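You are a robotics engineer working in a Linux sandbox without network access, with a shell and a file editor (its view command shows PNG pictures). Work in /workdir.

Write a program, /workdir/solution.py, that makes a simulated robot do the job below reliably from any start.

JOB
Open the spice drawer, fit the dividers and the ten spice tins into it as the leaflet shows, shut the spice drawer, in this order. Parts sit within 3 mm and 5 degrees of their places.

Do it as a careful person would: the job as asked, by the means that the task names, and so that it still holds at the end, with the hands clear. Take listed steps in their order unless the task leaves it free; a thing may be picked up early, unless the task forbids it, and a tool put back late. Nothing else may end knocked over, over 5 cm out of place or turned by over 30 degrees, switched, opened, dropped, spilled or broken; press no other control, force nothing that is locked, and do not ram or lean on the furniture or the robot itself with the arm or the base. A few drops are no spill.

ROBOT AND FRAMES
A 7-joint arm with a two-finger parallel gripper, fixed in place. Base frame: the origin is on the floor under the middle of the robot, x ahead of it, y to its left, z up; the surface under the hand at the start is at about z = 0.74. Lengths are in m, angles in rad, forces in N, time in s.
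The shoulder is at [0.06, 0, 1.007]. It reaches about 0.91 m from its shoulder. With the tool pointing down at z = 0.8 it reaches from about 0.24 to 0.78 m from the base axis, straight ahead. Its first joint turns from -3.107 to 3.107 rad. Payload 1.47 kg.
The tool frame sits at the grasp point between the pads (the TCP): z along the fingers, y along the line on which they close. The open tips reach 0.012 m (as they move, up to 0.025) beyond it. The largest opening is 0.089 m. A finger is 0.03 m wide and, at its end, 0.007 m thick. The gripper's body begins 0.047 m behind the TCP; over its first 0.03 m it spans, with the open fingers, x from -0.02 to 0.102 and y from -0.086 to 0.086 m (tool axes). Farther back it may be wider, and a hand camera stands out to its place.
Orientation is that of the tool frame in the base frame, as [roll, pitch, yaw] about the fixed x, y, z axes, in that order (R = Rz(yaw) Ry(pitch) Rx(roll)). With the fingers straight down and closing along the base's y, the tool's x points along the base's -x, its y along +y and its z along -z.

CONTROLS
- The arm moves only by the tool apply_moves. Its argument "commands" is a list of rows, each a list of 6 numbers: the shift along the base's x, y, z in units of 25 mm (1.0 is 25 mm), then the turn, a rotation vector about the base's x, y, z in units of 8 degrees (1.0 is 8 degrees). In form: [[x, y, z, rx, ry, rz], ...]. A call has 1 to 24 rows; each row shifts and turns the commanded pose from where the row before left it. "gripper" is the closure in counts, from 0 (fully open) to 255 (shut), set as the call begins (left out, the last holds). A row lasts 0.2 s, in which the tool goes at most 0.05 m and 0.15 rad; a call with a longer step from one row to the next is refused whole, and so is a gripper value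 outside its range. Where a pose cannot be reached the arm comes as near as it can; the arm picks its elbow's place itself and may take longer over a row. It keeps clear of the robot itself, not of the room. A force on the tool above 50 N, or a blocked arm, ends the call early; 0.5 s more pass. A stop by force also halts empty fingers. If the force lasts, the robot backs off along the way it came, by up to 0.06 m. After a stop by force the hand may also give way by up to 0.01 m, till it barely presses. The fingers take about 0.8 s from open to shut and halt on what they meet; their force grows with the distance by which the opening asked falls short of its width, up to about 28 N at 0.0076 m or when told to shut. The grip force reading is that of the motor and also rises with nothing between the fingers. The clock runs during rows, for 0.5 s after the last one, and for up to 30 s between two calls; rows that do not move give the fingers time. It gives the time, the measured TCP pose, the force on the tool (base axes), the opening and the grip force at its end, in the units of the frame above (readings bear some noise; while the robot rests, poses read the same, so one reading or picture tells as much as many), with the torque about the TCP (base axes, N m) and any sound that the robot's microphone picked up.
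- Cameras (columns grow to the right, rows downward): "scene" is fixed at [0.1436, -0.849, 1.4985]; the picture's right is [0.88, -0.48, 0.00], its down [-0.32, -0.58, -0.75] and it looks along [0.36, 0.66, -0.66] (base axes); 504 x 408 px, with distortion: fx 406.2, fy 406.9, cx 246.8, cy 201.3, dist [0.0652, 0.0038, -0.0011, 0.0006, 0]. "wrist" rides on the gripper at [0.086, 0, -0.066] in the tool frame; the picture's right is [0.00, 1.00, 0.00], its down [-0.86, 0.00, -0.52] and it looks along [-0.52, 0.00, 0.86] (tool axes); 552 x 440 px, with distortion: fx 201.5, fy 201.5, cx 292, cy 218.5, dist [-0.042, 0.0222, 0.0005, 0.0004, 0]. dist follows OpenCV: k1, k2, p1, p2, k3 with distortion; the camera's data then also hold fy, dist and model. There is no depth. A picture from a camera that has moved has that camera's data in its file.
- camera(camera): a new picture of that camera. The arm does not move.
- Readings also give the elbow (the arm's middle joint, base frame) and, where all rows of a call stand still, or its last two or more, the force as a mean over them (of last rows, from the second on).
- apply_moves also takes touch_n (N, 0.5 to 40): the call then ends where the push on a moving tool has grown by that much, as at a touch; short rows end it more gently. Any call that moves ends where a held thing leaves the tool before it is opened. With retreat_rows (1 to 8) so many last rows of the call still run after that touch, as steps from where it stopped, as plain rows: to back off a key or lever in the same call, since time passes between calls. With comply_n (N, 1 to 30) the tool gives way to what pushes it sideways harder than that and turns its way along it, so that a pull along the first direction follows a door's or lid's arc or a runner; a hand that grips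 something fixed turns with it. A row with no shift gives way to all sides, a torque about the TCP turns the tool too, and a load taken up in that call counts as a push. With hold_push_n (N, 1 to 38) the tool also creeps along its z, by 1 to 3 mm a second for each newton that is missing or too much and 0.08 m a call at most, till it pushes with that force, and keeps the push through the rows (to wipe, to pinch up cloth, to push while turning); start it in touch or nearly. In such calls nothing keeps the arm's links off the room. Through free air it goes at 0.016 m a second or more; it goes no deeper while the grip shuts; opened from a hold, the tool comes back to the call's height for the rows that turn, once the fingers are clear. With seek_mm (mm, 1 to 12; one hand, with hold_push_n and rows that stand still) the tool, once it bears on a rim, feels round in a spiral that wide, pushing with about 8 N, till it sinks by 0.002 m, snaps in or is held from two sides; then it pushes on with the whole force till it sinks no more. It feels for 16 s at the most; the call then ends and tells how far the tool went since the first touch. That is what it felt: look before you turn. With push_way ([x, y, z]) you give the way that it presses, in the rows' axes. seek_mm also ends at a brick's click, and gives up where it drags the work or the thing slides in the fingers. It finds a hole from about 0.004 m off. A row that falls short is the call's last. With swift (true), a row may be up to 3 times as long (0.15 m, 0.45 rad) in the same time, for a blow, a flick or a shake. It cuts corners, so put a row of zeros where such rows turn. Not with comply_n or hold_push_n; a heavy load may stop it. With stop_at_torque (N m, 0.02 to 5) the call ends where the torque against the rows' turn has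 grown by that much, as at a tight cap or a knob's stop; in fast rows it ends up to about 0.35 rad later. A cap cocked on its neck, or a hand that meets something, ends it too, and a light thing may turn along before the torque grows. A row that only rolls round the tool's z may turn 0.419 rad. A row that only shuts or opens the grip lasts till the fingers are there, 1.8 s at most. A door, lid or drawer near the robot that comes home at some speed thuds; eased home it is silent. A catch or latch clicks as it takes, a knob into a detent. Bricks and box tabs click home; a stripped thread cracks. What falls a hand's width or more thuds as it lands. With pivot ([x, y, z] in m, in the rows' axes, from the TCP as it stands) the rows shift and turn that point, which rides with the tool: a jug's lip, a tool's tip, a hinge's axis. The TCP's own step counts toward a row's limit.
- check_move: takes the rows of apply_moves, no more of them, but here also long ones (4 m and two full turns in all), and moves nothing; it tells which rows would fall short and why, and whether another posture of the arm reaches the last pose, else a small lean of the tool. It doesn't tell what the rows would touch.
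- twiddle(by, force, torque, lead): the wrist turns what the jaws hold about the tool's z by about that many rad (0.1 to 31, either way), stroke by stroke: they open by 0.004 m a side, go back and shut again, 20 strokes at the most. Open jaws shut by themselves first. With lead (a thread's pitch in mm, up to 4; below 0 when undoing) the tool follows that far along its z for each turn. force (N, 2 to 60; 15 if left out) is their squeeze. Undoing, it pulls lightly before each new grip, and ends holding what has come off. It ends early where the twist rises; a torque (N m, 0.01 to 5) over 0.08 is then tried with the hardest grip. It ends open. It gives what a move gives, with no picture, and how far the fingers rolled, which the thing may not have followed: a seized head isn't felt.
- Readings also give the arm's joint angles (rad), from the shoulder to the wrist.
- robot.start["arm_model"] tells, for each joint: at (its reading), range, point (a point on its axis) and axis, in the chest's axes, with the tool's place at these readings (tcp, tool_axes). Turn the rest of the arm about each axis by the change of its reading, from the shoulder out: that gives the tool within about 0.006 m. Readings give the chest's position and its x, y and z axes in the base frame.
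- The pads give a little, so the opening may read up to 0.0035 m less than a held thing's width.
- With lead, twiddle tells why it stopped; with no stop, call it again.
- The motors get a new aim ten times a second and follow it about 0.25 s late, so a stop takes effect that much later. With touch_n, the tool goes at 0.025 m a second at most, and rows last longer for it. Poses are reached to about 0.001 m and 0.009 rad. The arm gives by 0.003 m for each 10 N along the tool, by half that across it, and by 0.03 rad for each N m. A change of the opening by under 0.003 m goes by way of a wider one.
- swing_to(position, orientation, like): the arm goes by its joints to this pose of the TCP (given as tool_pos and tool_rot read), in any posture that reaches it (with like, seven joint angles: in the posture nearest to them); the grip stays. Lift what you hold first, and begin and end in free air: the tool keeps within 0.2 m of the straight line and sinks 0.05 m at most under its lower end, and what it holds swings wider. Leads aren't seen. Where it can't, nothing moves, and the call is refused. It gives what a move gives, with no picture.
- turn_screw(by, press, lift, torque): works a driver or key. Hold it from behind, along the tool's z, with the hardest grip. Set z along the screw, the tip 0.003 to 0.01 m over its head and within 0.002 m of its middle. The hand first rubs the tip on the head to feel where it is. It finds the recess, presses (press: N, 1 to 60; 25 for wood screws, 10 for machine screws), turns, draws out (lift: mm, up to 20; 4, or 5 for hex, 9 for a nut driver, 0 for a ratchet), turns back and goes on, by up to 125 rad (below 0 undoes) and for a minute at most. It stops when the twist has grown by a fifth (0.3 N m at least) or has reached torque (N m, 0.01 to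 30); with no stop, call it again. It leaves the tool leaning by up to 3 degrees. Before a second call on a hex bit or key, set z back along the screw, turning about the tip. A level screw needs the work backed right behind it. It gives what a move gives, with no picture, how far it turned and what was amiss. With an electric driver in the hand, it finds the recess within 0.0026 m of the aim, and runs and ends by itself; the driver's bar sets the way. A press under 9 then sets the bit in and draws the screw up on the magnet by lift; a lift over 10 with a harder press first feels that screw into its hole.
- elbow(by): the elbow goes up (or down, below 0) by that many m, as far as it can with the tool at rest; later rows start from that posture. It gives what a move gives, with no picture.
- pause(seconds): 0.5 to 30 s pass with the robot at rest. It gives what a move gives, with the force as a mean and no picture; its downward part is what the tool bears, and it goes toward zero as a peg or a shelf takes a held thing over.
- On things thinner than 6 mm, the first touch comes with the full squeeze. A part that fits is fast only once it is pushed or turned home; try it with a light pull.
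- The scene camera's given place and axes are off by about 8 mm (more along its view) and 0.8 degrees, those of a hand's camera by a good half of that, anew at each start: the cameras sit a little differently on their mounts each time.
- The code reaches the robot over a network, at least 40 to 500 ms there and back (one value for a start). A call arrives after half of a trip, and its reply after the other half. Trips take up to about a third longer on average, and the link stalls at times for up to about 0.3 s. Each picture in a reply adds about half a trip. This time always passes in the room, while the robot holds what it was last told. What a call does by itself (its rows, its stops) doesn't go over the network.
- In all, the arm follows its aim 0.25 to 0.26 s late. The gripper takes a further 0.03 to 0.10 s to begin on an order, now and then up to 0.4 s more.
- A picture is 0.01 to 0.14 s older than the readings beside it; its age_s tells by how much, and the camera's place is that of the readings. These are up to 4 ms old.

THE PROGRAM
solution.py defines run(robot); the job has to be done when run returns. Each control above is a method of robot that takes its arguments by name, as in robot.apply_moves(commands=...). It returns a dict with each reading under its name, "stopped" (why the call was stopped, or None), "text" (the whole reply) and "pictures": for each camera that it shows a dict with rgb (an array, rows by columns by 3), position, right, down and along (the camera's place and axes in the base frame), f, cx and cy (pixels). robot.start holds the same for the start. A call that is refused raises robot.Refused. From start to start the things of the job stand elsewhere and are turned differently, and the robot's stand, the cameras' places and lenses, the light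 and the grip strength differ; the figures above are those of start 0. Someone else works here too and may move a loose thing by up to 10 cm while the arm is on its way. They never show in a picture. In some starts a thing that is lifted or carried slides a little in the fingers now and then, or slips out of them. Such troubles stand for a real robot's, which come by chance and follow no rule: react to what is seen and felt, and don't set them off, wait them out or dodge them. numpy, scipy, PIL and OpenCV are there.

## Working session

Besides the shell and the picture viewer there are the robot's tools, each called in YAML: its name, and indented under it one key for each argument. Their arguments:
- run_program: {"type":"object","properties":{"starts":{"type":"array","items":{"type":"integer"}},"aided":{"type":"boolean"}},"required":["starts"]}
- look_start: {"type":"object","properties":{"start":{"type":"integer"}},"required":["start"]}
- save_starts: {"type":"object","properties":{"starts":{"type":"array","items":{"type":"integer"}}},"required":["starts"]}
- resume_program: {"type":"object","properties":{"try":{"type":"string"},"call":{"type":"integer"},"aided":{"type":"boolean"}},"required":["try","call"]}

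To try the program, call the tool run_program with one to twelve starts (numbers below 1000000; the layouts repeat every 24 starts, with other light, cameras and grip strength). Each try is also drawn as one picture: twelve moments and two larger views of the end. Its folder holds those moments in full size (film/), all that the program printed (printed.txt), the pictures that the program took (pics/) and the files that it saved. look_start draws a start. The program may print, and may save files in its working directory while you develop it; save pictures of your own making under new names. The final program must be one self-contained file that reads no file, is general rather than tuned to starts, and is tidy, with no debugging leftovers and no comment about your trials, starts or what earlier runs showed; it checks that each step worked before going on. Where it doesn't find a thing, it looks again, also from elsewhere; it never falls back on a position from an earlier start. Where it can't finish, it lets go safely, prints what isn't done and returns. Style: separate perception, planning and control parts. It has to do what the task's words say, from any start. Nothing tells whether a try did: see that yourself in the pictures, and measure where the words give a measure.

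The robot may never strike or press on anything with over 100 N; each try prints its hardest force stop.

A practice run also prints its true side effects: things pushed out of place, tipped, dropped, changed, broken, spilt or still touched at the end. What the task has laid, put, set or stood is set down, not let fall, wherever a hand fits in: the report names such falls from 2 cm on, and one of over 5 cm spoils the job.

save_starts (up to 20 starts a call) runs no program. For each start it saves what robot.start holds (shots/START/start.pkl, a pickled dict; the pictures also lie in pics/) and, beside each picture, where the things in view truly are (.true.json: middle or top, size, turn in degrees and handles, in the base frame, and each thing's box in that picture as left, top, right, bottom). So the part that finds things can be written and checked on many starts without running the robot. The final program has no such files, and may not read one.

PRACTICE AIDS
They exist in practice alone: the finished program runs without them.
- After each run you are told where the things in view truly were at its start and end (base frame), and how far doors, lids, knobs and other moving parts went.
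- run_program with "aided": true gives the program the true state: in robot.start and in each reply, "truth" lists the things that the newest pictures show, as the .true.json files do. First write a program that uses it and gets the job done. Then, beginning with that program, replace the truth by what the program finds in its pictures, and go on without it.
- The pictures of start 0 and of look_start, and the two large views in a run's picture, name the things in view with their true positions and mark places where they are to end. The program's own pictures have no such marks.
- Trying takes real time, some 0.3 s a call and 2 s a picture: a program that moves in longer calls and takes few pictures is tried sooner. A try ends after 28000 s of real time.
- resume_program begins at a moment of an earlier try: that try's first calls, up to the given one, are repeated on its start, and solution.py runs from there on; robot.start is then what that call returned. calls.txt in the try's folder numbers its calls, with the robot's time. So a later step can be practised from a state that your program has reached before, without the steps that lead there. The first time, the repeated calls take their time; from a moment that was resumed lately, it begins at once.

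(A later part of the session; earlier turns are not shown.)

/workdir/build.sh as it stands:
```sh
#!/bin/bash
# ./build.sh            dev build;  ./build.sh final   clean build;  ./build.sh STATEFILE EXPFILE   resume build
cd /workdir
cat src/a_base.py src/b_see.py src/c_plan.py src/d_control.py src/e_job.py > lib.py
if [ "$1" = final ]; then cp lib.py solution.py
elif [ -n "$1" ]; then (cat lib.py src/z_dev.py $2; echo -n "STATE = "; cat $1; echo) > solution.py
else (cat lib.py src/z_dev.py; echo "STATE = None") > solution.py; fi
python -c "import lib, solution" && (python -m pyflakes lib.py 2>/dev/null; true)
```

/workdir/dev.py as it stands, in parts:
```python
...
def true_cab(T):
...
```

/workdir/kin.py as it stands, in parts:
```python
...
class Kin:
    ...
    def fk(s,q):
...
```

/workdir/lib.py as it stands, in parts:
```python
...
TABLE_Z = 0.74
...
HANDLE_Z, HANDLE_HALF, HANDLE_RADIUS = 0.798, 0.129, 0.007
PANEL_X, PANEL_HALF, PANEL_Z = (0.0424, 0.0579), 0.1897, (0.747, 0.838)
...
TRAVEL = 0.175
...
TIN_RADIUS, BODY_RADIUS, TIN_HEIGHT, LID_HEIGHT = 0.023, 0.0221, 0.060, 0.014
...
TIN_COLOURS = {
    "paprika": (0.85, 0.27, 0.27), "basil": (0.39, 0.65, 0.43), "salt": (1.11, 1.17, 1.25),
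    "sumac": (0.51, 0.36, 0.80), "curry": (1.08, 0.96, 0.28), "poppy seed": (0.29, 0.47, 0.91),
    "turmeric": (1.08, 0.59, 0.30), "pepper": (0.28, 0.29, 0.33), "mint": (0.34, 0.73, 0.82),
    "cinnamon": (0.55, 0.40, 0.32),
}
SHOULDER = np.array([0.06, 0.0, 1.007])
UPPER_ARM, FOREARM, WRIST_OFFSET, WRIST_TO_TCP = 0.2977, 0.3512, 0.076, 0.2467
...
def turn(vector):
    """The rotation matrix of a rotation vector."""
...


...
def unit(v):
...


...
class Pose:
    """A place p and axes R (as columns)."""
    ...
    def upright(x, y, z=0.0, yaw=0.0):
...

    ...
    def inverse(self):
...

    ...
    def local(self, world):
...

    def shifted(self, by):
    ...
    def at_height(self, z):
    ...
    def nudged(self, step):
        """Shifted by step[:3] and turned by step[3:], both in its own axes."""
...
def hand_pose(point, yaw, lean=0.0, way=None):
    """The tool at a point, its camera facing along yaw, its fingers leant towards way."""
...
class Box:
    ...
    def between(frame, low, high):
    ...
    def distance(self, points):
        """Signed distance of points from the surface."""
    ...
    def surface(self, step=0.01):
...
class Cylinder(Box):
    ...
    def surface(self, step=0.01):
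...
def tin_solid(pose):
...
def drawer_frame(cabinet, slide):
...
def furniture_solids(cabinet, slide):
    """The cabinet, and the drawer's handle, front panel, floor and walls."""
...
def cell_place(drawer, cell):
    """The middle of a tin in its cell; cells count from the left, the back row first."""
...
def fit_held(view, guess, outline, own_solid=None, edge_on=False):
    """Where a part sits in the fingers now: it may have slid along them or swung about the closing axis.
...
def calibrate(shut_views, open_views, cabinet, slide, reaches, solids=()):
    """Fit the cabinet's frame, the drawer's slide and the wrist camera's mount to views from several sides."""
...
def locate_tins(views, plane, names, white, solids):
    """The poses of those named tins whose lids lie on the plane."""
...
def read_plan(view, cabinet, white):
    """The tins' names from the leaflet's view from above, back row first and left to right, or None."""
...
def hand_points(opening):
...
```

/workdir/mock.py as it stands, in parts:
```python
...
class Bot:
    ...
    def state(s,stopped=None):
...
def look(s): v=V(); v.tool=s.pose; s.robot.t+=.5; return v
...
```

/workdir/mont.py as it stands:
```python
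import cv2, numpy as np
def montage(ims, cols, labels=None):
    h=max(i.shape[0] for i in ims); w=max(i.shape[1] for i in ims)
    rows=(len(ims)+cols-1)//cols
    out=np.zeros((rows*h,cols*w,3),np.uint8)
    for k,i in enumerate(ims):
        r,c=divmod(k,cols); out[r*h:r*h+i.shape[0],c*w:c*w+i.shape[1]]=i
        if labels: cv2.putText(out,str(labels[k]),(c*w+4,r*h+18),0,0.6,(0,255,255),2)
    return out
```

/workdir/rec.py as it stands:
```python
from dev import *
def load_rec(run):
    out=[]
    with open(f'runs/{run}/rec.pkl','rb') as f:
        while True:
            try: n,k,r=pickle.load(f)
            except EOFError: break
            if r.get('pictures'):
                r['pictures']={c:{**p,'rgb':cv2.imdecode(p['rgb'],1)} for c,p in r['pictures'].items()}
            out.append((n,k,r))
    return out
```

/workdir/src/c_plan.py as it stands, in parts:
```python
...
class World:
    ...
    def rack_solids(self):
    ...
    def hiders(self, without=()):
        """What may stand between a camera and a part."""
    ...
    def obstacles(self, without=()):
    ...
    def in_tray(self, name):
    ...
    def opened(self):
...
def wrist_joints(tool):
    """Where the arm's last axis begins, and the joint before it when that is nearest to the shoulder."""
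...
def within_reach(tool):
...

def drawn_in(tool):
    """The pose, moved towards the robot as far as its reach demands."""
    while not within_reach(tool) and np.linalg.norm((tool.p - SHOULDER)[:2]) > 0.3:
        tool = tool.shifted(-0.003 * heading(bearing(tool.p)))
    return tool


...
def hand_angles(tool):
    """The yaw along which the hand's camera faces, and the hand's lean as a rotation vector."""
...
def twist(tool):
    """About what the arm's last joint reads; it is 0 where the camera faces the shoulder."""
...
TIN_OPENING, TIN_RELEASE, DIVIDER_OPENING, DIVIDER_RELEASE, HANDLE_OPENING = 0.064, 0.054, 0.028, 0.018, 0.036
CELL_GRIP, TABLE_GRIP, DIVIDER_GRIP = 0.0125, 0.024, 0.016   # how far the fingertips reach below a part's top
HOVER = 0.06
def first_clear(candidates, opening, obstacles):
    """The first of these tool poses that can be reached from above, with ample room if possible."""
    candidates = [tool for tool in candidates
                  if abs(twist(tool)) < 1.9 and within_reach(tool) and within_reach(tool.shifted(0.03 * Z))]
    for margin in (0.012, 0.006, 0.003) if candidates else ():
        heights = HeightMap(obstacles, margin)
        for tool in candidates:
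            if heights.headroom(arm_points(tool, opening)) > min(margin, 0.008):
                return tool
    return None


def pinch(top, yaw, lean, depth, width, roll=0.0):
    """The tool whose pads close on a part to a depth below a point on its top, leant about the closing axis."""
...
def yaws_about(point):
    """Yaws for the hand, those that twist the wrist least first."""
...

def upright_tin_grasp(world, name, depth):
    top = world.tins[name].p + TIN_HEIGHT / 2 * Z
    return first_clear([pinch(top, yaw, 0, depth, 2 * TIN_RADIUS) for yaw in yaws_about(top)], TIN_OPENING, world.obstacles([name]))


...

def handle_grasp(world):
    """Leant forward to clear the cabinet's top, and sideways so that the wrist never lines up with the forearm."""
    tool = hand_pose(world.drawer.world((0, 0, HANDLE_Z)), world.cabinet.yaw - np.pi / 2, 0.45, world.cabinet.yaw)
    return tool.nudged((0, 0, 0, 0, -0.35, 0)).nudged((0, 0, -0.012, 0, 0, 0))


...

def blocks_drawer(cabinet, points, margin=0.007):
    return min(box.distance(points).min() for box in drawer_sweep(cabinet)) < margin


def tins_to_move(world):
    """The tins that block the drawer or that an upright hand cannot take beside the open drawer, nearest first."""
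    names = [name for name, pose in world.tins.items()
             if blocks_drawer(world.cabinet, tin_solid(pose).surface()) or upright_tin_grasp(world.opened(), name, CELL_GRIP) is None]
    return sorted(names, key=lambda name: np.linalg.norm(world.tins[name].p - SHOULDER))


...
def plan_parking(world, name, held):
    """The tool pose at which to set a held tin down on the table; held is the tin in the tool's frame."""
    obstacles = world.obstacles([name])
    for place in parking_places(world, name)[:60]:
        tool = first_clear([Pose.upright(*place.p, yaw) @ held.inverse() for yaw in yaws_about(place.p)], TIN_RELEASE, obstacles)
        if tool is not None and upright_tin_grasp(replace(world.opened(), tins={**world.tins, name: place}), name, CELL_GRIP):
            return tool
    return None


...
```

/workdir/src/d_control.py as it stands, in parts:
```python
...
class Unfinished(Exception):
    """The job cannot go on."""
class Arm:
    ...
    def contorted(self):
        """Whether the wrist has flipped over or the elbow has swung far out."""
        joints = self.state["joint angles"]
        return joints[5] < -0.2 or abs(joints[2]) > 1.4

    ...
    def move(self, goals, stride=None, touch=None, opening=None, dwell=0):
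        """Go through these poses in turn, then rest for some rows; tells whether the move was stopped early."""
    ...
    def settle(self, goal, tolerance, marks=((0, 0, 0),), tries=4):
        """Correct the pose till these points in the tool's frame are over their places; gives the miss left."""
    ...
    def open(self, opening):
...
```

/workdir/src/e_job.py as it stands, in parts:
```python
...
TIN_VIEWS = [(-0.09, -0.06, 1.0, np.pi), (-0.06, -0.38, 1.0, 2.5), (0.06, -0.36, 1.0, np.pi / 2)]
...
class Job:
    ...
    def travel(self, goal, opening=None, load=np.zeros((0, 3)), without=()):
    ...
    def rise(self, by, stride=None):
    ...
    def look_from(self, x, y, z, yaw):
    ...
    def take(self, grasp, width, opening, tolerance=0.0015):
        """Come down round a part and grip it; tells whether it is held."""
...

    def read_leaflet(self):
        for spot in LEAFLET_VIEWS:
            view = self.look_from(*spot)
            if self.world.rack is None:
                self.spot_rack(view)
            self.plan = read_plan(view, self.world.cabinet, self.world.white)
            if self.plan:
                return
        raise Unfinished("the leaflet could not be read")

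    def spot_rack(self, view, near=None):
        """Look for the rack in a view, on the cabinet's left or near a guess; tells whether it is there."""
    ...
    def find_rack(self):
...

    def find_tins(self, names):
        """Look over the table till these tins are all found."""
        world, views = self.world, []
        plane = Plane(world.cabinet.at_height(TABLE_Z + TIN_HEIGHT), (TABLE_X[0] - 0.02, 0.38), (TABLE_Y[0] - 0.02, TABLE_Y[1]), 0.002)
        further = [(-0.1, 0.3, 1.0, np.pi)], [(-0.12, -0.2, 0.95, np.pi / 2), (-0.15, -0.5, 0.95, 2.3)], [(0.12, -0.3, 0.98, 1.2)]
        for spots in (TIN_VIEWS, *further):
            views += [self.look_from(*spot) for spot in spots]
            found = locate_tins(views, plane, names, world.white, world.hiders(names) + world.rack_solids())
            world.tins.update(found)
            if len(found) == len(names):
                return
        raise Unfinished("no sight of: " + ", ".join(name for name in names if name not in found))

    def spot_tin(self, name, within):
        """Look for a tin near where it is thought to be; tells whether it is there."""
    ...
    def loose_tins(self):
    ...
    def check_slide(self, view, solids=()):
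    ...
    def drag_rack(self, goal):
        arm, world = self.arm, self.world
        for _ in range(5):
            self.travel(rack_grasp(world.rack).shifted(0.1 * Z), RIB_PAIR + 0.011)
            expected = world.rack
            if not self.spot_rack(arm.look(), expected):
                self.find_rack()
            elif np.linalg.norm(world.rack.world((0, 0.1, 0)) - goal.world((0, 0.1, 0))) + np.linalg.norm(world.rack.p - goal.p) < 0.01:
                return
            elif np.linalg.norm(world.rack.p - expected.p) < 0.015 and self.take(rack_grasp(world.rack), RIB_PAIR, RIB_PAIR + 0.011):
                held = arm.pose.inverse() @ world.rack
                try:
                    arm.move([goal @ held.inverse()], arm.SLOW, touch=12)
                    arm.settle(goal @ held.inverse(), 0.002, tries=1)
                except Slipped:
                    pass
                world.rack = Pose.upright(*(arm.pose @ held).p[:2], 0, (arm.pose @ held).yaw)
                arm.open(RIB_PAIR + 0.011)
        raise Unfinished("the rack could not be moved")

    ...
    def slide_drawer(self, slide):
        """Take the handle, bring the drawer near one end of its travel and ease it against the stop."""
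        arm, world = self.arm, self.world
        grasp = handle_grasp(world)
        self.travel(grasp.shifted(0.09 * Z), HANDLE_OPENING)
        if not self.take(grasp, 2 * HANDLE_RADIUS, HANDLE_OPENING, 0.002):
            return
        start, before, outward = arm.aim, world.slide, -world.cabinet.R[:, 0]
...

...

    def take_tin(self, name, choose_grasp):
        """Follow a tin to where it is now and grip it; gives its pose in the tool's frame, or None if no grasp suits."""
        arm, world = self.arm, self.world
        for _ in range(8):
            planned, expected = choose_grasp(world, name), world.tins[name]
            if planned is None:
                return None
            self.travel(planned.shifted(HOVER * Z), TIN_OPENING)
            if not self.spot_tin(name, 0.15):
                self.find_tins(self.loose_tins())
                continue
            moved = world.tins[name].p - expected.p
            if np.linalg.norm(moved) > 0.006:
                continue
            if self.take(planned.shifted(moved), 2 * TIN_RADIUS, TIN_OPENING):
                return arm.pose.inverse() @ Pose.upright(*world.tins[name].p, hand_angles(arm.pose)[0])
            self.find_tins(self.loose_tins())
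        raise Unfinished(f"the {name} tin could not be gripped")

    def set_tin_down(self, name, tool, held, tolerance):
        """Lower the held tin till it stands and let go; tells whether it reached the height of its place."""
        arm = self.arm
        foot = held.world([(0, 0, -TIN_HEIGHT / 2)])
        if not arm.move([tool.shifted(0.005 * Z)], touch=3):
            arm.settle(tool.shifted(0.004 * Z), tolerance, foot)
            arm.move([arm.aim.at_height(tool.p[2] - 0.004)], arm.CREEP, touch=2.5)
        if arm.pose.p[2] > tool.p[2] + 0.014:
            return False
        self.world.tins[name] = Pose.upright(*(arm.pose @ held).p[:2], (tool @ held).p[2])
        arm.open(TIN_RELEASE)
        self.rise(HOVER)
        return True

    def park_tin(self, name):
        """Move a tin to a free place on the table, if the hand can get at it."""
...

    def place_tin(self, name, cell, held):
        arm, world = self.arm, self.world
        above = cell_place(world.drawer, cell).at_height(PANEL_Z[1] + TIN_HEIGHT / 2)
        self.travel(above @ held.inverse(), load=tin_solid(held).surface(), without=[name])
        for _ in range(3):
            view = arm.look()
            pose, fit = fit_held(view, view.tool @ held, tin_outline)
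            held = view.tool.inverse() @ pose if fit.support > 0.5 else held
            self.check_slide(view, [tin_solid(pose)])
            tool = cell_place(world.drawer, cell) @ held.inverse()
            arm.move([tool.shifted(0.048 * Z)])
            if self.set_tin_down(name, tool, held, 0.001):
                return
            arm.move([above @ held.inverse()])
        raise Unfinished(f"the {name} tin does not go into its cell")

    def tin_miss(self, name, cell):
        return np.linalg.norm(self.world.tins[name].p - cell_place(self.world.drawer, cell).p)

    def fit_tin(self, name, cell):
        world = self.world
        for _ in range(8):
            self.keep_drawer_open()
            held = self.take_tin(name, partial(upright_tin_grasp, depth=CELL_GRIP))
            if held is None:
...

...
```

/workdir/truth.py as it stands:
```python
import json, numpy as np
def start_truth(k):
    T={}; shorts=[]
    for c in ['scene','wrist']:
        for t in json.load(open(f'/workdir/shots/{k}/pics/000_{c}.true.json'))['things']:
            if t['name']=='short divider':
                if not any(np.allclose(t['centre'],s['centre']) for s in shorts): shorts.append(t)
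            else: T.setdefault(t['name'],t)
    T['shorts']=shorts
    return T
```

```bash
cd /workdir && cat kin.py mock.py
```

```text
from rec import *
class Kin:
    def __init__(s, start):
        m=start['arm_model']; s.at=np.array(m['at']); s.pt=np.array(m['point'])+np.array([0,0,1.007]); s.ax=np.array(m['axis']); s.ax=unit(s.ax)
        s.tcp=np.array(m['tcp'])+np.array([0,0,1.007]); s.R=Rotation.from_matrix(np.array(m['tool_axes']).T).as_matrix(); s.range=np.array(m['range'])
    def fk(s,q):
        T=Pose(np.zeros(3),np.eye(3)); P=[];A=[]
        for i in range(7):
            P.append(T.world(s.pt[i])); A.append(T.R@s.ax[i])
            R=turn(s.ax[i]*(q[i]-s.at[i])); T=T@Pose(s.pt[i]-R@s.pt[i],R)
        tool=T@Pose(s.tcp,s.R); P=np.array(P);A=np.array(A)
        J=np.vstack([np.cross(A,tool.p-P).T,A.T])
        return tool,J,P
    def ik(s,goal,q,W=np.ones(7),n=30):
        q=np.array(q,float)
        for _ in range(n):
            t,J,_=s.fk(q); e=np.r_[goal.p-t.p,turn_vector(goal.R@t.R.T)]
            if np.linalg.norm(e)<1e-5: break
            e*=min(1,0.1/np.linalg.norm(e))
            Jw=J*W; q+=W*(Jw.T@np.linalg.solve(Jw@Jw.T+1e-6*np.eye(6),e))
        return q
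"""kinematic dry run of the whole job on all layouts: postures, joint limits, clearances"""
from kin import *
import lib, sys
from t10 import true_world
S=load_rec('010_start46')[0][2]; K=Kin(S)
class Bot:
    Refused=KeyError
    def __init__(s):
        s.q=np.array(S['joint angles']); s.cmd=K.fk(s.q)[0]; s.w=.089; s.start={**S,**s.state()}; s.log=[]; s.job=None; s.tag=''; s.t=0; s.calls=0; s.hold=0
    def state(s,stopped=None):
        t=K.fk(s.q)[0]
        return {'tool_pos':t.p,'tool_rot':Rotation.from_matrix(t.R).as_euler('xyz'),'width':s.w,'wrist_force':[0,0,0],'wrist_torque':[0,0,0],'joint angles':s.q,'stopped':stopped}
    def apply_moves(s,commands,gripper=None,touch_n=None):
        s.calls+=1; s.t+=.8
        if gripper is not None: s.w=max(.089*(1-gripper/255),s.hold if gripper==255 else 0)
        obst=s.job.world.obstacles() if s.job else []
        for c in commands:
            c=np.array(c); assert np.linalg.norm(c[:3])*.025<=.05 and np.linalg.norm(c[3:])*np.radians(8)<=.15,(c,s.tag)
            s.t+=max(.2,np.linalg.norm(c[:3]) if touch_n else 0)
            for h in range(2):
                s.cmd=Pose(s.cmd.p+c[:3]*.0125,turn(c[3:]*np.radians(4))@s.cmd.R); s.q=K.ik(s.cmd,s.q)
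                t=K.fk(s.q)[0]; lim=np.minimum(s.q-K.range[:,0],K.range[:,1]-s.q)
                pts=t.world(hand_points(round(s.w,3))); near=[o for o in obst if np.linalg.norm(o.pose.p-t.p)<np.linalg.norm(o.half)+.2 and not s.own(o,t)]
                clear=min([o.distance(pts).min() for o in near]+[pts[:,2].min()-TABLE_Z])
                s.log.append((s.tag,s.q[5],abs(s.q[2]),lim.min(),lim.argmin(),np.linalg.norm(t.p-s.cmd.p),clear))
        return s.state()
    def own(s,o,t): return o.distance(t.world((0,0,.018))[None])[0]<.03 and s.tag.split('/')[-1] in ('take','set_tin_down','slide_drawer','press_home','insert_divider','ease_in','drag_rack','fit_divider','place_tin','park_tin') or (s.job.arm.gripped and isinstance(o,Cylinder) and np.linalg.norm(o.pose.p-s.src)<.002)
    def swing_to(s,position,orientation,like):
        s.cmd=Pose(np.array(position),Rotation.from_euler('xyz',orientation).as_matrix()); s.q=K.ik(s.cmd,like,n=60); s.log.append(('SWING '+s.tag,1,0,1,0,0,1)); return s.state()
F=lib.Fit(np.zeros(1),1.,100)
class MJ(Job):
    def find_cabinet(s): s.go_home(); [s.look_from(*x) for x in CABINET_VIEWS]
    def read_leaflet(s): s.look_from(*LEAFLET_VIEWS[0]); s.plan=list(TIN_COLOURS)
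    def find_tins(s,n): [s.look_from(*x) for x in TIN_VIEWS]
    def spot_rack(s,*a): return True
    def spot_tin(s,name,w): s.arm.robot.src=s.world.tins[name].p; return True
    def check_slide(s,*a): pass
    def see_held_divider(s,h,l): return h
    def take(s,g,width,*a):
        s.arm.robot.hold=width; r=Job.take(s,g,width,*a); s.arm.robot.hold=0; return r
    def press_home(s): Job.press_home(s); return True
    def tin_miss(s,*a): return 0
    def check_contents(s): [s.look_from(*x) for x in DRAWER_VIEWS[1:2]]
lib.calibrate=lambda a,b,cab,slide,*r:(cab,slide,F)
lib.fit_standing_divider=lambda v,g,*a:(g,F); lib.wood_view=lambda v,w:v; lib.fit_held=lambda v,g,*a,**k:(g,F)
class V: pass
def look(s): v=V(); v.tool=s.pose; s.robot.t+=.5; return v
Arm.look=look
def tagged(n,f):
    def g(s,*a,**k):
        b=s.arm.robot; old=b.tag; b.tag=old+'/'+n+(f'({a[0]})' if a and isinstance(a[0],str) and not old.count('(') else '') if n not in('rise',) else old
        try: return f(s,*a,**k)
        finally: b.tag=old
    return g
for n,f in list(vars(Job).items()):
    if callable(f) and n!='__init__': setattr(Job,n,tagged(n,f))
for k in map(int,sys.argv[1:]):
    b=Bot(); b.src=np.zeros(3); j=MJ(b); j.world=true_world(k); b.job=j; err=''
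    try:
        for f in (j.survey,j.make_way,j.open_drawer,j.fit_dividers,j.fit_tins,j.shut_drawer,j.return_rack,j.withdraw): f()
    except Unfinished as e: err=str(e)
    L=b.log; m=lambda i,f:f(L,key=lambda l:l[i]); sh=lambda l:l[0][-50:]
    print(k,err,f't {b.t:.0f} calls {b.calls} swings',[l[0] for l in L if l[0].startswith('SWING')][1:],f'\n   q6 {m(1,min)[1]:.2f} {sh(m(1,min))} | q3 {m(2,max)[2]:.2f} {sh(m(2,max))} | lim {m(3,min)[3]:.2f} j{m(3,min)[4]+1} {sh(m(3,min))} | miss {m(5,max)[5]*1e3:.1f} {sh(m(5,max)) if m(5,max)[5]>.001 else ""}')
    w={}
    for l in L:
        if l[6]<.004 and not l[0].endswith(('place_tin/set_tin_down','shut_drawer/slide_drawer','press_home')): w[l[0]]=min(w.get(l[0],1),l[6])
    print('   tight',{a[-45:]:round(float(v)*1e3,1) for a,v in w.items()},flush=True)
```

```bash
cd /workdir && python - <<'E'
import re
def sub(path, old, new, cnt=1):
    s=open(path).read(); assert s.count(old)>=1, (path, old); open(path,'w').write(s.replace(old,new) if cnt==0 else s.replace(old,new,cnt))
# ---- planning
sub('src/c_plan.py','''def drawn_in(tool):''','''def wrist_is_free(tool):
    """Whether, with the elbow up, the hand stands well out of line with the forearm, on the side that the wrist bends to."""
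    line = wrist_joints(tool)[1] - SHOULDER
    span, aside = np.linalg.norm(line), unit(np.cross(Z, line))
    dip = np.arccos(np.clip((FOREARM ** 2 + span ** 2 - UPPER_ARM ** 2) / (2 * FOREARM * span), -1, 1))
    beneath = turn((dip + np.pi / 2) * aside) @ unit(line)
    return tool.R[:, 2] @ beneath + 0.6 * abs(tool.R[:, 2] @ aside) > 0.38


def drawn_in(tool):''')
sub('src/c_plan.py','''                  if abs(twist(tool)) < 1.9 and within_reach(tool) and within_reach(tool.shifted(0.03 * Z))]''',
'''                  if abs(twist(tool)) < 1.9 and within_reach(tool) and within_reach(tool.shifted(0.03 * Z)) and wrist_is_free(tool)]''')
sub('src/c_plan.py','''def upright_tin_grasp(world, name, depth):
    top = world.tins[name].p + TIN_HEIGHT / 2 * Z
    return first_clear([pinch(top, yaw, 0, depth, 2 * TIN_RADIUS) for yaw in yaws_about(top)], TIN_OPENING, world.obstacles([name]))
''','''def upright_tin_grasp(world, name):
    """A grasp with which a tin can be set into a cell, or taken from one."""
    top = world.tins[name].p + TIN_HEIGHT / 2 * Z
    if world.in_tray(name):
        return pinch(top, world.cabinet.yaw + np.pi, 0, CELL_GRIP, 2 * TIN_RADIUS)
    return first_clear([pinch(top, yaw, 0, CELL_GRIP, 2 * TIN_RADIUS) for yaw in yaws_about(top)], TIN_OPENING, world.obstacles([name]))
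''')
sub('src/c_plan.py','upright_tin_grasp(world.opened(), name, CELL_GRIP)','upright_tin_grasp(world.opened(), name)')
sub('src/c_plan.py','name: place}), name, CELL_GRIP):','name: place}), name):')
# ---- control
sub('src/d_control.py','''        joints = self.state["joint angles"]
        return joints[5] < -0.2 or abs(joints[2]) > 1.4''','''        aside = unit(np.cross(Z, wrist_joints(self.pose)[1] - SHOULDER))
        return self.state["joint angles"][5] < -0.2 or abs(aside @ (self.state["elbow"] - SHOULDER)) > 0.13''')
# ---- job
sub('src/e_job.py','''            view = self.look_from(*spot)
            if self.world.rack is None:
                self.spot_rack(view)
            self.plan = read_plan(view, self.world.cabinet, self.world.white)
''','''            self.shut_views.append(self.look_from(*spot))
            self.refine_cabinet()
            if self.world.rack is None:
                self.spot_rack(self.shut_views[-1])
            self.plan = read_plan(self.shut_views[-1], self.world.cabinet, self.world.white)
''')
sub('src/e_job.py','''    def read_leaflet(self):''','''    def refine_cabinet(self):
        self.world.cabinet = calibrate(self.shut_views, [], self.world.cabinet, 0.0, (6, 4, 3, 2, 2))[0]

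    def read_leaflet(self):''')
sub('src/e_job.py','''    def find_tins(self, names):
        """Look over the table till these tins are all found."""
        world, views = self.world, []
''','''    def find_tins(self, names, views=()):
        """Look over the table till these tins are all found, beginning with the views at hand."""
        world, missing = self.world, set(names)
''')
sub('src/e_job.py','''        for spots in (TIN_VIEWS, *further):
            views += [self.look_from(*spot) for spot in spots]
            found = locate_tins(views, plane, names, world.white, world.hiders(names) + world.rack_solids())
            world.tins.update(found)
            if len(found) == len(names):
                return
        raise Unfinished("no sight of: " + ", ".join(name for name in names if name not in found))
''','''        for spots in ([] if views else TIN_VIEWS, *further):
            views = [*views, *(self.look_from(*spot) for spot in spots)]
            found = locate_tins(views, plane, names, world.white, world.hiders(names) + world.rack_solids())
            world.tins.update(found)
            missing -= set(found)
            if not missing:
                return
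        raise Unfinished("no sight of: " + ", ".join(missing))
''')
sub('src/e_job.py','''            self.find_rack()
        self.find_tins(list(TIN_COLOURS))
''','''            self.find_rack()
        views = [self.look_from(*spot) for spot in TIN_VIEWS]
        self.shut_views += views
        self.refine_cabinet()
        self.find_tins(list(TIN_COLOURS), views)
''')
s=open('src/e_job.py').read()
a=s.index('    def take_tin(self'); b=s.index('    def park_tin(self')
s=s[:a]+'''    def take_tin(self, name, choose_grasp):
        """Follow a tin to where it is now and grip it; gives its pose in the tool's frame, or None if no grasp suits."""
        arm, world = self.arm, self.world
        for _ in range(8):
            planned, expected = choose_grasp(world, name), world.tins[name]
            if planned is None:
                return None
            opening = TIN_RELEASE if world.in_tray(name) else TIN_OPENING
            self.travel(planned.shifted(HOVER * Z), opening)
            if not self.spot_tin(name, 0.15):
                self.find_tins(self.loose_tins())
                continue
            moved = world.tins[name].p - expected.p
            if np.linalg.norm(moved) > 0.006:
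                continue
            if self.take(planned.shifted(moved), 2 * TIN_RADIUS, opening):
                return arm.pose.inverse() @ Pose.upright(*world.tins[name].p, hand_angles(arm.pose)[0])
            self.find_tins(self.loose_tins())
        raise Unfinished(f"the {name} tin could not be gripped")

    def set_tin_down(self, name, tool, held, tolerance):
        """Lower the held tin till it stands and let go; tells whether it reached the height of its place."""
        arm = self.arm
        if not arm.move([tool.shifted(0.004 * Z)], touch=3):
            arm.move([tool.shifted(-0.004 * Z)], arm.CREEP, touch=2.5)
        if arm.pose.p[2] > tool.p[2] + 0.014:
            return False
        arm.settle(tool.at_height(arm.pose.p[2] + 0.0005), tolerance, held.world([(0, 0, -TIN_HEIGHT / 2)]))
        self.world.tins[name] = Pose.upright(*(arm.pose @ held).p[:2], (tool @ held).p[2])
        arm.open(TIN_RELEASE)
        self.rise(HOVER)
        return True

'''+s[b:]
a=s.index('    def place_tin(self'); b=s.index('    def tin_miss(self')
s=s[:a]+'''    def place_tin(self, name, cell, held):
        arm, world = self.arm, self.world
        if self.tin_miss(name, cell) < 0.009 and self.set_tin_down(name, cell_place(world.drawer, cell) @ held.inverse(), held, 0.001):
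            return
        above = cell_place(world.drawer, cell).at_height(PANEL_Z[1] + TIN_HEIGHT / 2)
        self.travel(above @ held.inverse(), load=tin_solid(held).surface(), without=[name])
        for attempt in range(3):
            view = arm.look()
            pose, fit = fit_held(view, view.tool @ held, tin_outline)
            slid = (view.tool @ held).local(pose.world(-TIN_HEIGHT / 2 * Z))[:2]
            if fit.support > 0.5 and (attempt or np.linalg.norm(slid) > 0.005):
                held = view.tool.inverse() @ pose
            self.check_slide(view, [tin_solid(pose)])
            tool = cell_place(world.drawer, cell) @ held.inverse()
            arm.move([tool.shifted(0.052 * Z)])
            if self.set_tin_down(name, tool, held, 0.001):
                return
            arm.move([above @ held.inverse()])
        raise Unfinished(f"the {name} tin does not go into its cell")

'''+s[b:]
s=s.replace("self.take_tin(name, partial(upright_tin_grasp, depth=CELL_GRIP))","self.take_tin(name, upright_tin_grasp)")
open('src/e_job.py','w').write(s)
sub('mock.py',"'joint angles':s.q,","'joint angles':s.q,'elbow':K.fk(s.q)[2][3],")
sub('mock.py',"def find_tins(s,n): [s.look_from(*x) for x in TIN_VIEWS]","def find_tins(s,n,v=()): v or [s.look_from(*x) for x in TIN_VIEWS]")
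sub('mock.py',"def tin_miss(s,*a): return 0\n    ","")
sub('mock.py',"abs(s.q[2]),lim","abs(unit(np.cross(Z,wrist_joints(t)[1]-SHOULDER))@(K.fk(s.q)[2][3]-SHOULDER)),lim")
E
./build.sh && python - <<'E'
from kin import *
R=load_rec('011_start70'); K=Kin(R[0][2])
for n,k,r in R[:50:6]:
    if 'joint angles' in r: print(np.array(r['elbow']), K.fk(r['joint angles'])[2][3])
E
(python mock.py 0 1 2 3 4 5 6 7 8 9 10 11 > m1.txt 2>&1 & python mock.py 12 13 14 15 16 17 18 19 20 21 22 23 > m2.txt 2>&1; wait); cat m1.txt m2.txt | cut -c1-330
```

```text
[0.11 0.16 1.25] [0.11 0.17 1.25]
[ 0.06 -0.03  1.3 ] [ 0.07 -0.03  1.3 ]
[ 0.05 -0.03  1.3 ] [ 0.05 -0.03  1.3 ]
[0.13 0.1  1.28] [0.13 0.1  1.28]
[ 0.31 -0.01  1.16] [ 0.31 -0.01  1.17]
Still running in the background as job /tmp/bash_jobs.1000/f2ef7202c913 (pid 3695).
```

```bash
cd /workdir && cat m1.txt m2.txt | cut -c1-400
```

```text
0  t 544 calls 263 swings ['SWING /make_way/look_from/travel/go_home'] 
   q6 0.01 /make_way/park_tin(sumac)/travel | q3 0.17 /survey/go_home | lim 0.32 j4 /open_drawer/slide_drawer | miss 0.0 
   tight {}
1  t 529 calls 253 swings [] 
   q6 0.49 /make_way/park_tin(turmeric)/take_tin/take | q3 0.17 /survey/go_home | lim 0.29 j4 /open_drawer/slide_drawer | miss 0.0 
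   tight {'/make_way/park_tin(turmeric)/take_tin/take': 3.6, '/make_way/park_tin(turmeric)/set_tin_down': 3.9}
2  t 569 calls 276 swings [] 
   q6 0.38 /shut_drawer/slide_drawer | q3 0.17 /survey/go_home | lim 0.37 j4 /open_drawer/slide_drawer | miss 0.0 
   tight {'/make_way/drag_rack/take': 2.7, '/make_way/drag_rack': 2.0, '/make_way/park_tin(cinnamon)/take_tin/take': 3.7, '/make_way/park_tin(paprika)/take_tin/take': 3.7, '/make_way/park_tin(pepper)/take_tin/take': 3.7}
3  t 539 calls 258 swings [] 
   q6 0.54 /make_way/park_tin(pepper)/take_tin/take | q3 0.17 /survey/go_home | lim 0.51 j4 /fit_tins/fit_tin(turmeric)/take_tin/take | miss 0.0 
   tight {'/make_way/drag_rack/take': 2.7, '/make_way/drag_rack': 2.0, '/make_way/park_tin(poppy seed)/take_tin/take': 3.7}
4  t 525 calls 250 swings ['SWING /shut_drawer/look_from/travel/go_home'] 
   q6 0.18 /shut_drawer/slide_drawer | q3 0.21 /shut_drawer/slide_drawer/travel | lim 0.23 j4 /shut_drawer/slide_drawer/take | miss 0.0 
   tight {'/make_way/drag_rack/take': 2.7, '/make_way/drag_rack': 2.0, '/make_way/park_tin(paprika)/take_tin/take': 3.7}
5  t 559 calls 267 swings [] 
   q6 0.43 /open_drawer/slide_drawer/take | q3 0.17 /survey/go_home | lim 0.30 j4 /open_drawer/slide_drawer | miss 0.0 
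   tight {'/make_way/drag_rack/take': 2.7, '/make_way/drag_rack': 2.0}
6  t 501 calls 236 swings [] 
   q6 0.52 /open_drawer/slide_drawer/take | q3 0.17 /survey/go_home | lim 0.43 j4 /open_drawer/slide_drawer | miss 0.0 
   tight {'/make_way/park_tin(salt)/take_tin/take': 3.7, '/make_way/park_tin(cinnamon)/take_tin/take': 3.7}
7  t 514 calls 244 swings [] 
   q6 0.37 /shut_drawer/slide_drawer | q3 0.17 /survey/go_home | lim 0.25 j4 /open_drawer/slide_drawer | miss 0.0 
   tight {}
8  t 557 calls 267 swings [] 
   q6 0.04 /open_drawer/slide_drawer | q3 0.17 /survey/go_home | lim -0.47 j1 /fit_dividers/fit_divider/take_divider/take | miss 0.0 
   tight {'/make_way/drag_rack/take': 2.7, '/make_way/drag_rack': 2.0, '/make_way/park_tin(curry)/take_tin/take': 3.7}
9  t 529 calls 250 swings [] 
   q6 0.51 /make_way/park_tin(basil)/set_tin_down | q3 0.17 /survey/go_home | lim 0.43 j4 /make_way/park_tin(basil)/set_tin_down | miss 0.0 
   tight {'/make_way/drag_rack/take': 2.7, '/make_way/drag_rack': 2.0, '/make_way/park_tin(cinnamon)/take_tin/take': 3.7}
10  t 550 calls 267 swings [] 
   q6 0.21 /shut_drawer/slide_drawer | q3 0.17 /survey/go_home | lim 0.14 j4 /open_drawer/slide_drawer | miss 0.0 
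   tight {'/make_way/drag_rack/take': 2.7, '/make_way/drag_rack': 2.0}
11  t 526 calls 253 swings [] 
   q6 0.23 /make_way/park_tin(poppy seed)/set_tin_down | q3 0.17 /survey/go_home | lim 0.35 j4 /open_drawer/slide_drawer | miss 0.0 
   tight {}
12  t 516 calls 244 swings [] 
   q6 0.43 /shut_drawer/slide_drawer | q3 0.17 /survey/go_home | lim 0.29 j4 /open_drawer/slide_drawer | miss 0.0 
   tight {'/make_way/park_tin(sumac)/take_tin/take': 3.7}
13  t 524 calls 244 swings [] 
   q6 0.53 /make_way/park_tin(cinnamon)/take_tin/take | q3 0.17 /survey/go_home | lim 0.21 j4 /fit_tins/fit_tin(salt)/take_tin/take | miss 0.0 
   tight {'/make_way/park_tin(basil)/take_tin/take': 3.7, '/make_way/park_tin(sumac)/take_tin/take': 3.7, '/make_way/park_tin(sumac)/set_tin_down': 3.3}
14  t 537 calls 262 swings [] 
   q6 0.26 /shut_drawer/slide_drawer | q3 0.17 /survey/go_home | lim 0.27 j4 /open_drawer/slide_drawer | miss 0.0 
   tight {'/make_way/park_tin(basil)/take_tin/take': 3.7}
15  t 531 calls 253 swings [] 
   q6 0.18 /open_drawer/slide_drawer | q3 0.17 /survey/go_home | lim 0.11 j4 /open_drawer/slide_drawer | miss 0.0 
   tight {'/fit_dividers/fit_divider/insert_divider': 0.6}
16  t 527 calls 253 swings [] 
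   q6 0.27 /make_way/park_tin(mint)/take_tin/take | q3 0.17 /survey/go_home | lim 0.33 j4 /open_drawer/slide_drawer | miss 0.0 
   tight {'/make_way/park_tin(paprika)/take_tin/take': 3.7}
17  t 553 calls 264 swings [] 
   q6 0.16 /open_drawer/slide_drawer | q3 0.17 /survey/go_home | lim 0.27 j4 /open_drawer/slide_drawer | miss 0.0 
   tight {'/make_way/park_tin(sumac)/take_tin/take': 3.7}
18  t 558 calls 268 swings ['SWING /fit_tins/fit_tin(paprika)/take_tin/travel/go_home'] 
   q6 0.28 /open_drawer/slide_drawer/take | q3 0.17 /fit_tins/fit_tin(paprika)/take_tin/travel/go_home | lim 0.16 j4 /shut_drawer/slide_drawer/take | miss 0.0 
   tight {'/make_way/drag_rack/take': 2.7, '/make_way/drag_rack': 2.0, '/fit_dividers/fit_divider/insert_divider': 0.6}
19  t 515 calls 240 swings [] 
   q6 0.33 /shut_drawer/slide_drawer | q3 0.17 /survey/go_home | lim 0.48 j4 /open_drawer/slide_drawer | miss 0.0 
   tight {'/make_way/drag_rack/take': 2.7, '/make_way/drag_rack': 2.0}
20  t 543 calls 259 swings ['SWING /shut_drawer/look_from/travel/go_home'] 
   q6 0.07 /shut_drawer/slide_drawer | q3 0.20 /shut_drawer/slide_drawer/travel | lim 0.14 j4 /shut_drawer/slide_drawer/take | miss 0.0 
   tight {'/make_way/drag_rack/take': 2.7, '/make_way/drag_rack': 2.0, '/make_way/park_tin(cinnamon)/take_tin/take': 3.7}
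21  t 508 calls 240 swings [] 
   q6 0.46 /shut_drawer/slide_drawer | q3 0.17 /survey/go_home | lim 0.29 j4 /open_drawer/slide_drawer | miss 0.0 
   tight {'/make_way/drag_rack/take': 2.7, '/make_way/drag_rack': 2.0}
22  t 469 calls 218 swings [] 
   q6 0.40 /shut_drawer/slide_drawer | q3 0.17 /survey/go_home | lim 0.30 j4 /open_drawer/slide_drawer | miss 0.0 
   tight {}
23  t 510 calls 244 swings [] 
   q6 0.04 /shut_drawer/slide_drawer/take | q3 0.17 /survey/go_home | lim 0.10 j4 /open_drawer/slide_drawer | miss 0.0 
   tight {'/make_way/park_tin(paprika)/take_tin/take': 3.7}
```

```bash
cd /workdir && cat > t33.py <<'E'
from dev import *
cab=Pose.upright(0.55,0,0,0)
S=furniture_solids(cab,0); S=[S[0],S[2]]
for op in (0.036,0.028):
  for back in (0.012,0.016):
    for side in (0,-0.2,-0.35):
        row=[]
        for lean in (0.1,0.15,0.2,0.25,0.3,0.35,0.45):
            tool=hand_pose(cab.world((0,0,HANDLE_Z)),-np.pi/2,lean,0).nudged((0,0,0,0,side,0)).nudged((0,0,-back,0,0,0))
            row.append(min(s.distance(tool.world(hand_points(op))).min() for s in S)*1e3)
        print(op,back,side,np.array(row))
E
python t33.py; python - <<'E'
import sys; sys.path.insert(0,'/workdir')
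from dev import *
for k in range(24):
    c=true_cab(start_truth(k)); print(k,c.p[:2],round(np.degrees(c.yaw)),c.local(SHOULDER)[:2])
E
```

```text
0.036 0.012 0 [-6.98 -4.79 -2.49 -0.08  2.43  5.03 10.49]
0.036 0.012 -0.2 [-7.41 -5.43 -3.35 -1.15  1.15  3.55  8.61]
0.036 0.012 -0.35 [-11.82  -9.23  -6.76  -4.41  -2.19  -0.11   6.55]
0.036 0.016 0 [-6.58 -4.19 -1.69  0.91  3.61  6.44 12.8 ]
0.036 0.016 -0.2 [-7.02 -4.85 -2.57 -0.18  2.31  4.89 10.32]
0.036 0.016 -0.35 [-8.08 -5.52 -3.42 -1.24  1.04  3.42  8.45]
0.028 0.012 0 [-3.55 -1.14  1.14  3.28  5.55  8.61 13.87]
0.028 0.012 -0.2 [-8.05 -5.6  -3.28 -1.1   1.04  4.37  9.75]
0.028 0.012 -0.35 [-11.86  -9.04  -6.35  -3.77  -1.33   0.97   5.29]
0.028 0.016 0 [-2.65 -0.31  2.13  4.66  7.28  9.99 15.69]
0.028 0.016 -0.2 [-4.15 -1.73  0.56  2.7   4.95  8.03 13.65]
0.028 0.016 -0.35 [-8.8  -6.35 -4.03 -1.83  0.29  3.73  9.  ]
0 [ 0.61 -0.07] 0 [-0.55  0.07]
1 [0.56 0.08] 0 [-0.5  -0.08]
2 [0.61 0.03] 0 [-0.55 -0.03]
3 [0.56 0.18] 0 [-0.5  -0.18]
4 [0.56 0.08] 0 [-0.5  -0.08]
5 [0.56 0.08] 0 [-0.5  -0.08]
6 [0.34 0.45] 45 [-0.51 -0.12]
7 [0.41 0.38] 45 [-0.51 -0.02]
8 [ 0.61 -0.02] 0 [-0.55  0.02]
9 [0.27 0.52] 45 [-0.51 -0.22]
10 [ 0.56 -0.07] 0 [-0.5   0.07]
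11 [0.61 0.03] 0 [-0.55 -0.03]
12 [0.56 0.08] 0 [-0.5  -0.08]
13 [0.51 0.13] 0 [-0.45 -0.13]
14 [0.41 0.38] 45 [-0.51 -0.02]
15 [ 0.56 -0.02] 0 [-0.5   0.02]
16 [0.61 0.03] 0 [-0.55 -0.03]
17 [ 0.61 -0.02] 0 [-0.55  0.02]
18 [ 0.56 -0.02] 0 [-0.5   0.02]
19 [0.41 0.45] 45 [-0.56 -0.07]
20 [0.56 0.03] 0 [-0.5  -0.03]
21 [0.56 0.08] 0 [-0.5  -0.08]
22 [0.56 0.08] 0 [-0.5  -0.08]
23 [ 0.56 -0.07] 0 [-0.5   0.07]
```

```bash
cd /workdir && python - <<'E'
s=open('src/c_plan.py').read()
a=s.index('def handle_grasp(world):'); b=s.index('def blocks_drawer(')
s=s[:a]+'''def handle_grasp(cabinet, slide):
    """Leant forward to clear the cabinet's top; off to one side and leant sideways, so that the wrist stays bent."""
    across = cabinet.local(SHOULDER)[1]
    side = 1 if across < 0 else -1
    point = drawer_frame(cabinet, slide).world((0, side * np.clip(0.11 - abs(across), 0, 0.08), HANDLE_Z))
    tool = hand_pose(point, cabinet.yaw - side * np.pi / 2, 0.45, cabinet.yaw)
    return tool.nudged((0, 0, 0, 0, -0.35, 0)).nudged((0, 0, -0.012, 0, 0, 0))


def drawer_sweep(cabinet):
    """The room that the drawer, and the fingers on its handle, pass through."""
    fingers = cabinet.local(handle_grasp(cabinet, 0).p)[1]
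    spans = [((PANEL_X[0] - TRAVEL, -PANEL_HALF, TABLE_Z), (PANEL_X[1], PANEL_HALF, PANEL_Z[1])),
             ((-TRAVEL - HANDLE_RADIUS, -HANDLE_HALF - HANDLE_RADIUS, TABLE_Z), (0, HANDLE_HALF + HANDLE_RADIUS, PANEL_Z[1])),
             ((-TRAVEL - 0.075, fingers - 0.025, TABLE_Z), (0, fingers + 0.025, PANEL_Z[1]))]
    return [Box.between(cabinet, np.array(low), np.array(high)) for low, high in spans]


'''+s[b:]
open('src/c_plan.py','w').write(s)
s=open('src/e_job.py').read().replace("handle_grasp(world)","handle_grasp(world.cabinet, world.slide)")
open('src/e_job.py','w').write(s)
E
./build.sh; (python mock.py 8 10 15 20 > m1.txt 2>&1 & python mock.py 23 17 4 0 > m2.txt 2>&1; wait); cat m1.txt m2.txt | cut -c1-400
```

```text
8  t 563 calls 268 swings [] 
   q6 0.25 /shut_drawer/slide_drawer | q3 0.17 /survey/go_home | lim 0.02 j1 /return_rack/drag_rack/take | miss 0.0 
   tight {'/make_way/drag_rack/take': 2.7, '/make_way/drag_rack': 2.0, '/make_way/park_tin(curry)/take_tin/take': 3.7}
10  t 556 calls 268 swings [] 
   q6 0.52 /shut_drawer/slide_drawer/take | q3 0.17 /survey/go_home | lim 0.33 j4 /open_drawer/slide_drawer | miss 0.0 
   tight {'/make_way/drag_rack/take': 2.7, '/make_way/drag_rack': 2.0, '/open_drawer/slide_drawer': 3.1}
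15  t 537 calls 254 swings [] 
   q6 0.25 /fit_dividers/fit_divider/insert_divider | q3 0.17 /survey/go_home | lim 0.34 j4 /open_drawer/slide_drawer | miss 0.0 
   tight {'/open_drawer/slide_drawer': 3.1, '/fit_dividers/fit_divider/insert_divider': 0.6}
20  t 543 calls 259 swings ['SWING /shut_drawer/look_from/travel/go_home'] 
   q6 0.25 /shut_drawer/slide_drawer | q3 0.22 /shut_drawer/slide_drawer/travel | lim 0.30 j4 /shut_drawer/slide_drawer/take | miss 0.0 
   tight {'/make_way/drag_rack/take': 2.7, '/make_way/drag_rack': 2.0, '/make_way/park_tin(cinnamon)/take_tin/take': 3.7}
23  t 516 calls 245 swings [] 
   q6 0.37 /shut_drawer/slide_drawer | q3 0.17 /survey/go_home | lim 0.36 j4 /open_drawer/slide_drawer | miss 0.0 
   tight {'/make_way/park_tin(paprika)/take_tin/take': 3.7}
17  t 560 calls 265 swings [] 
   q6 0.24 /shut_drawer/slide_drawer | q3 0.17 /survey/go_home | lim -0.72 j1 /fit_tins/fit_tin(turmeric)/place_tin/travel | miss 0.0 
   tight {'/make_way/park_tin(sumac)/take_tin/take': 3.7}
4  t 523 calls 249 swings [] 
   q6 0.40 /shut_drawer/slide_drawer | q3 0.17 /survey/go_home | lim 0.30 j4 /make_way/park_tin(turmeric)/take_tin/take | miss 0.0 
   tight {'/make_way/drag_rack/take': 2.7, '/make_way/drag_rack': 2.0, '/make_way/park_tin(paprika)/take_tin/take': 3.7}
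0  t 549 calls 264 swings ['SWING /make_way/look_from/travel/go_home'] 
   q6 0.01 /make_way/park_tin(sumac)/travel | q3 0.17 /survey/go_home | lim 0.45 j4 /make_way/park_tin(paprika)/set_tin_down | miss 0.0 
   tight {}
```

```bash
cd /workdir && python - <<'E'
s=open('src/d_control.py').read()
s=s.replace('''        aside = unit(np.cross(Z, wrist_joints(self.pose)[1] - SHOULDER))
        return self.state["joint angles"][5] < -0.2 or abs(aside @ (self.state["elbow"] - SHOULDER)) > 0.13''','''        joints, aside = self.state["joint angles"], unit(np.cross(Z, wrist_joints(self.pose)[1] - SHOULDER))
        return joints[5] < -0.2 or abs(joints[2]) > 1.5 or abs(aside @ (self.state["elbow"] - SHOULDER)) > 0.13''')
s=s.replace("Whether the wrist has flipped over or the elbow has swung far out.","Whether the wrist has flipped over, or the upper arm has twisted or swung far out.")
open('src/d_control.py','w').write(s)
E
./build.sh; (python mock.py 8 > m1.txt 2>&1 & python mock.py 17 > m2.txt 2>&1; wait); cat m1.txt m2.txt | cut -c1-400
```

```text
8  t 561 calls 268 swings ['SWING /shut_drawer/look_from/travel/go_home'] 
   q6 0.25 /shut_drawer/slide_drawer | q3 0.17 /survey/go_home | lim 0.41 j4 /shut_drawer/slide_drawer/take | miss 0.0 
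   tight {'/make_way/drag_rack/take': 2.7, '/make_way/drag_rack': 2.0, '/make_way/park_tin(curry)/take_tin/take': 3.7}
17  t 556 calls 265 swings ['SWING /open_drawer/look_from/travel/go_home'] 
   q6 0.27 /open_drawer/slide_drawer | q3 0.17 /survey/go_home | lim 0.04 j1 /open_drawer/look_from/travel/go_home | miss 0.0 
   tight {'/make_way/park_tin(sumac)/take_tin/take': 3.7}
```

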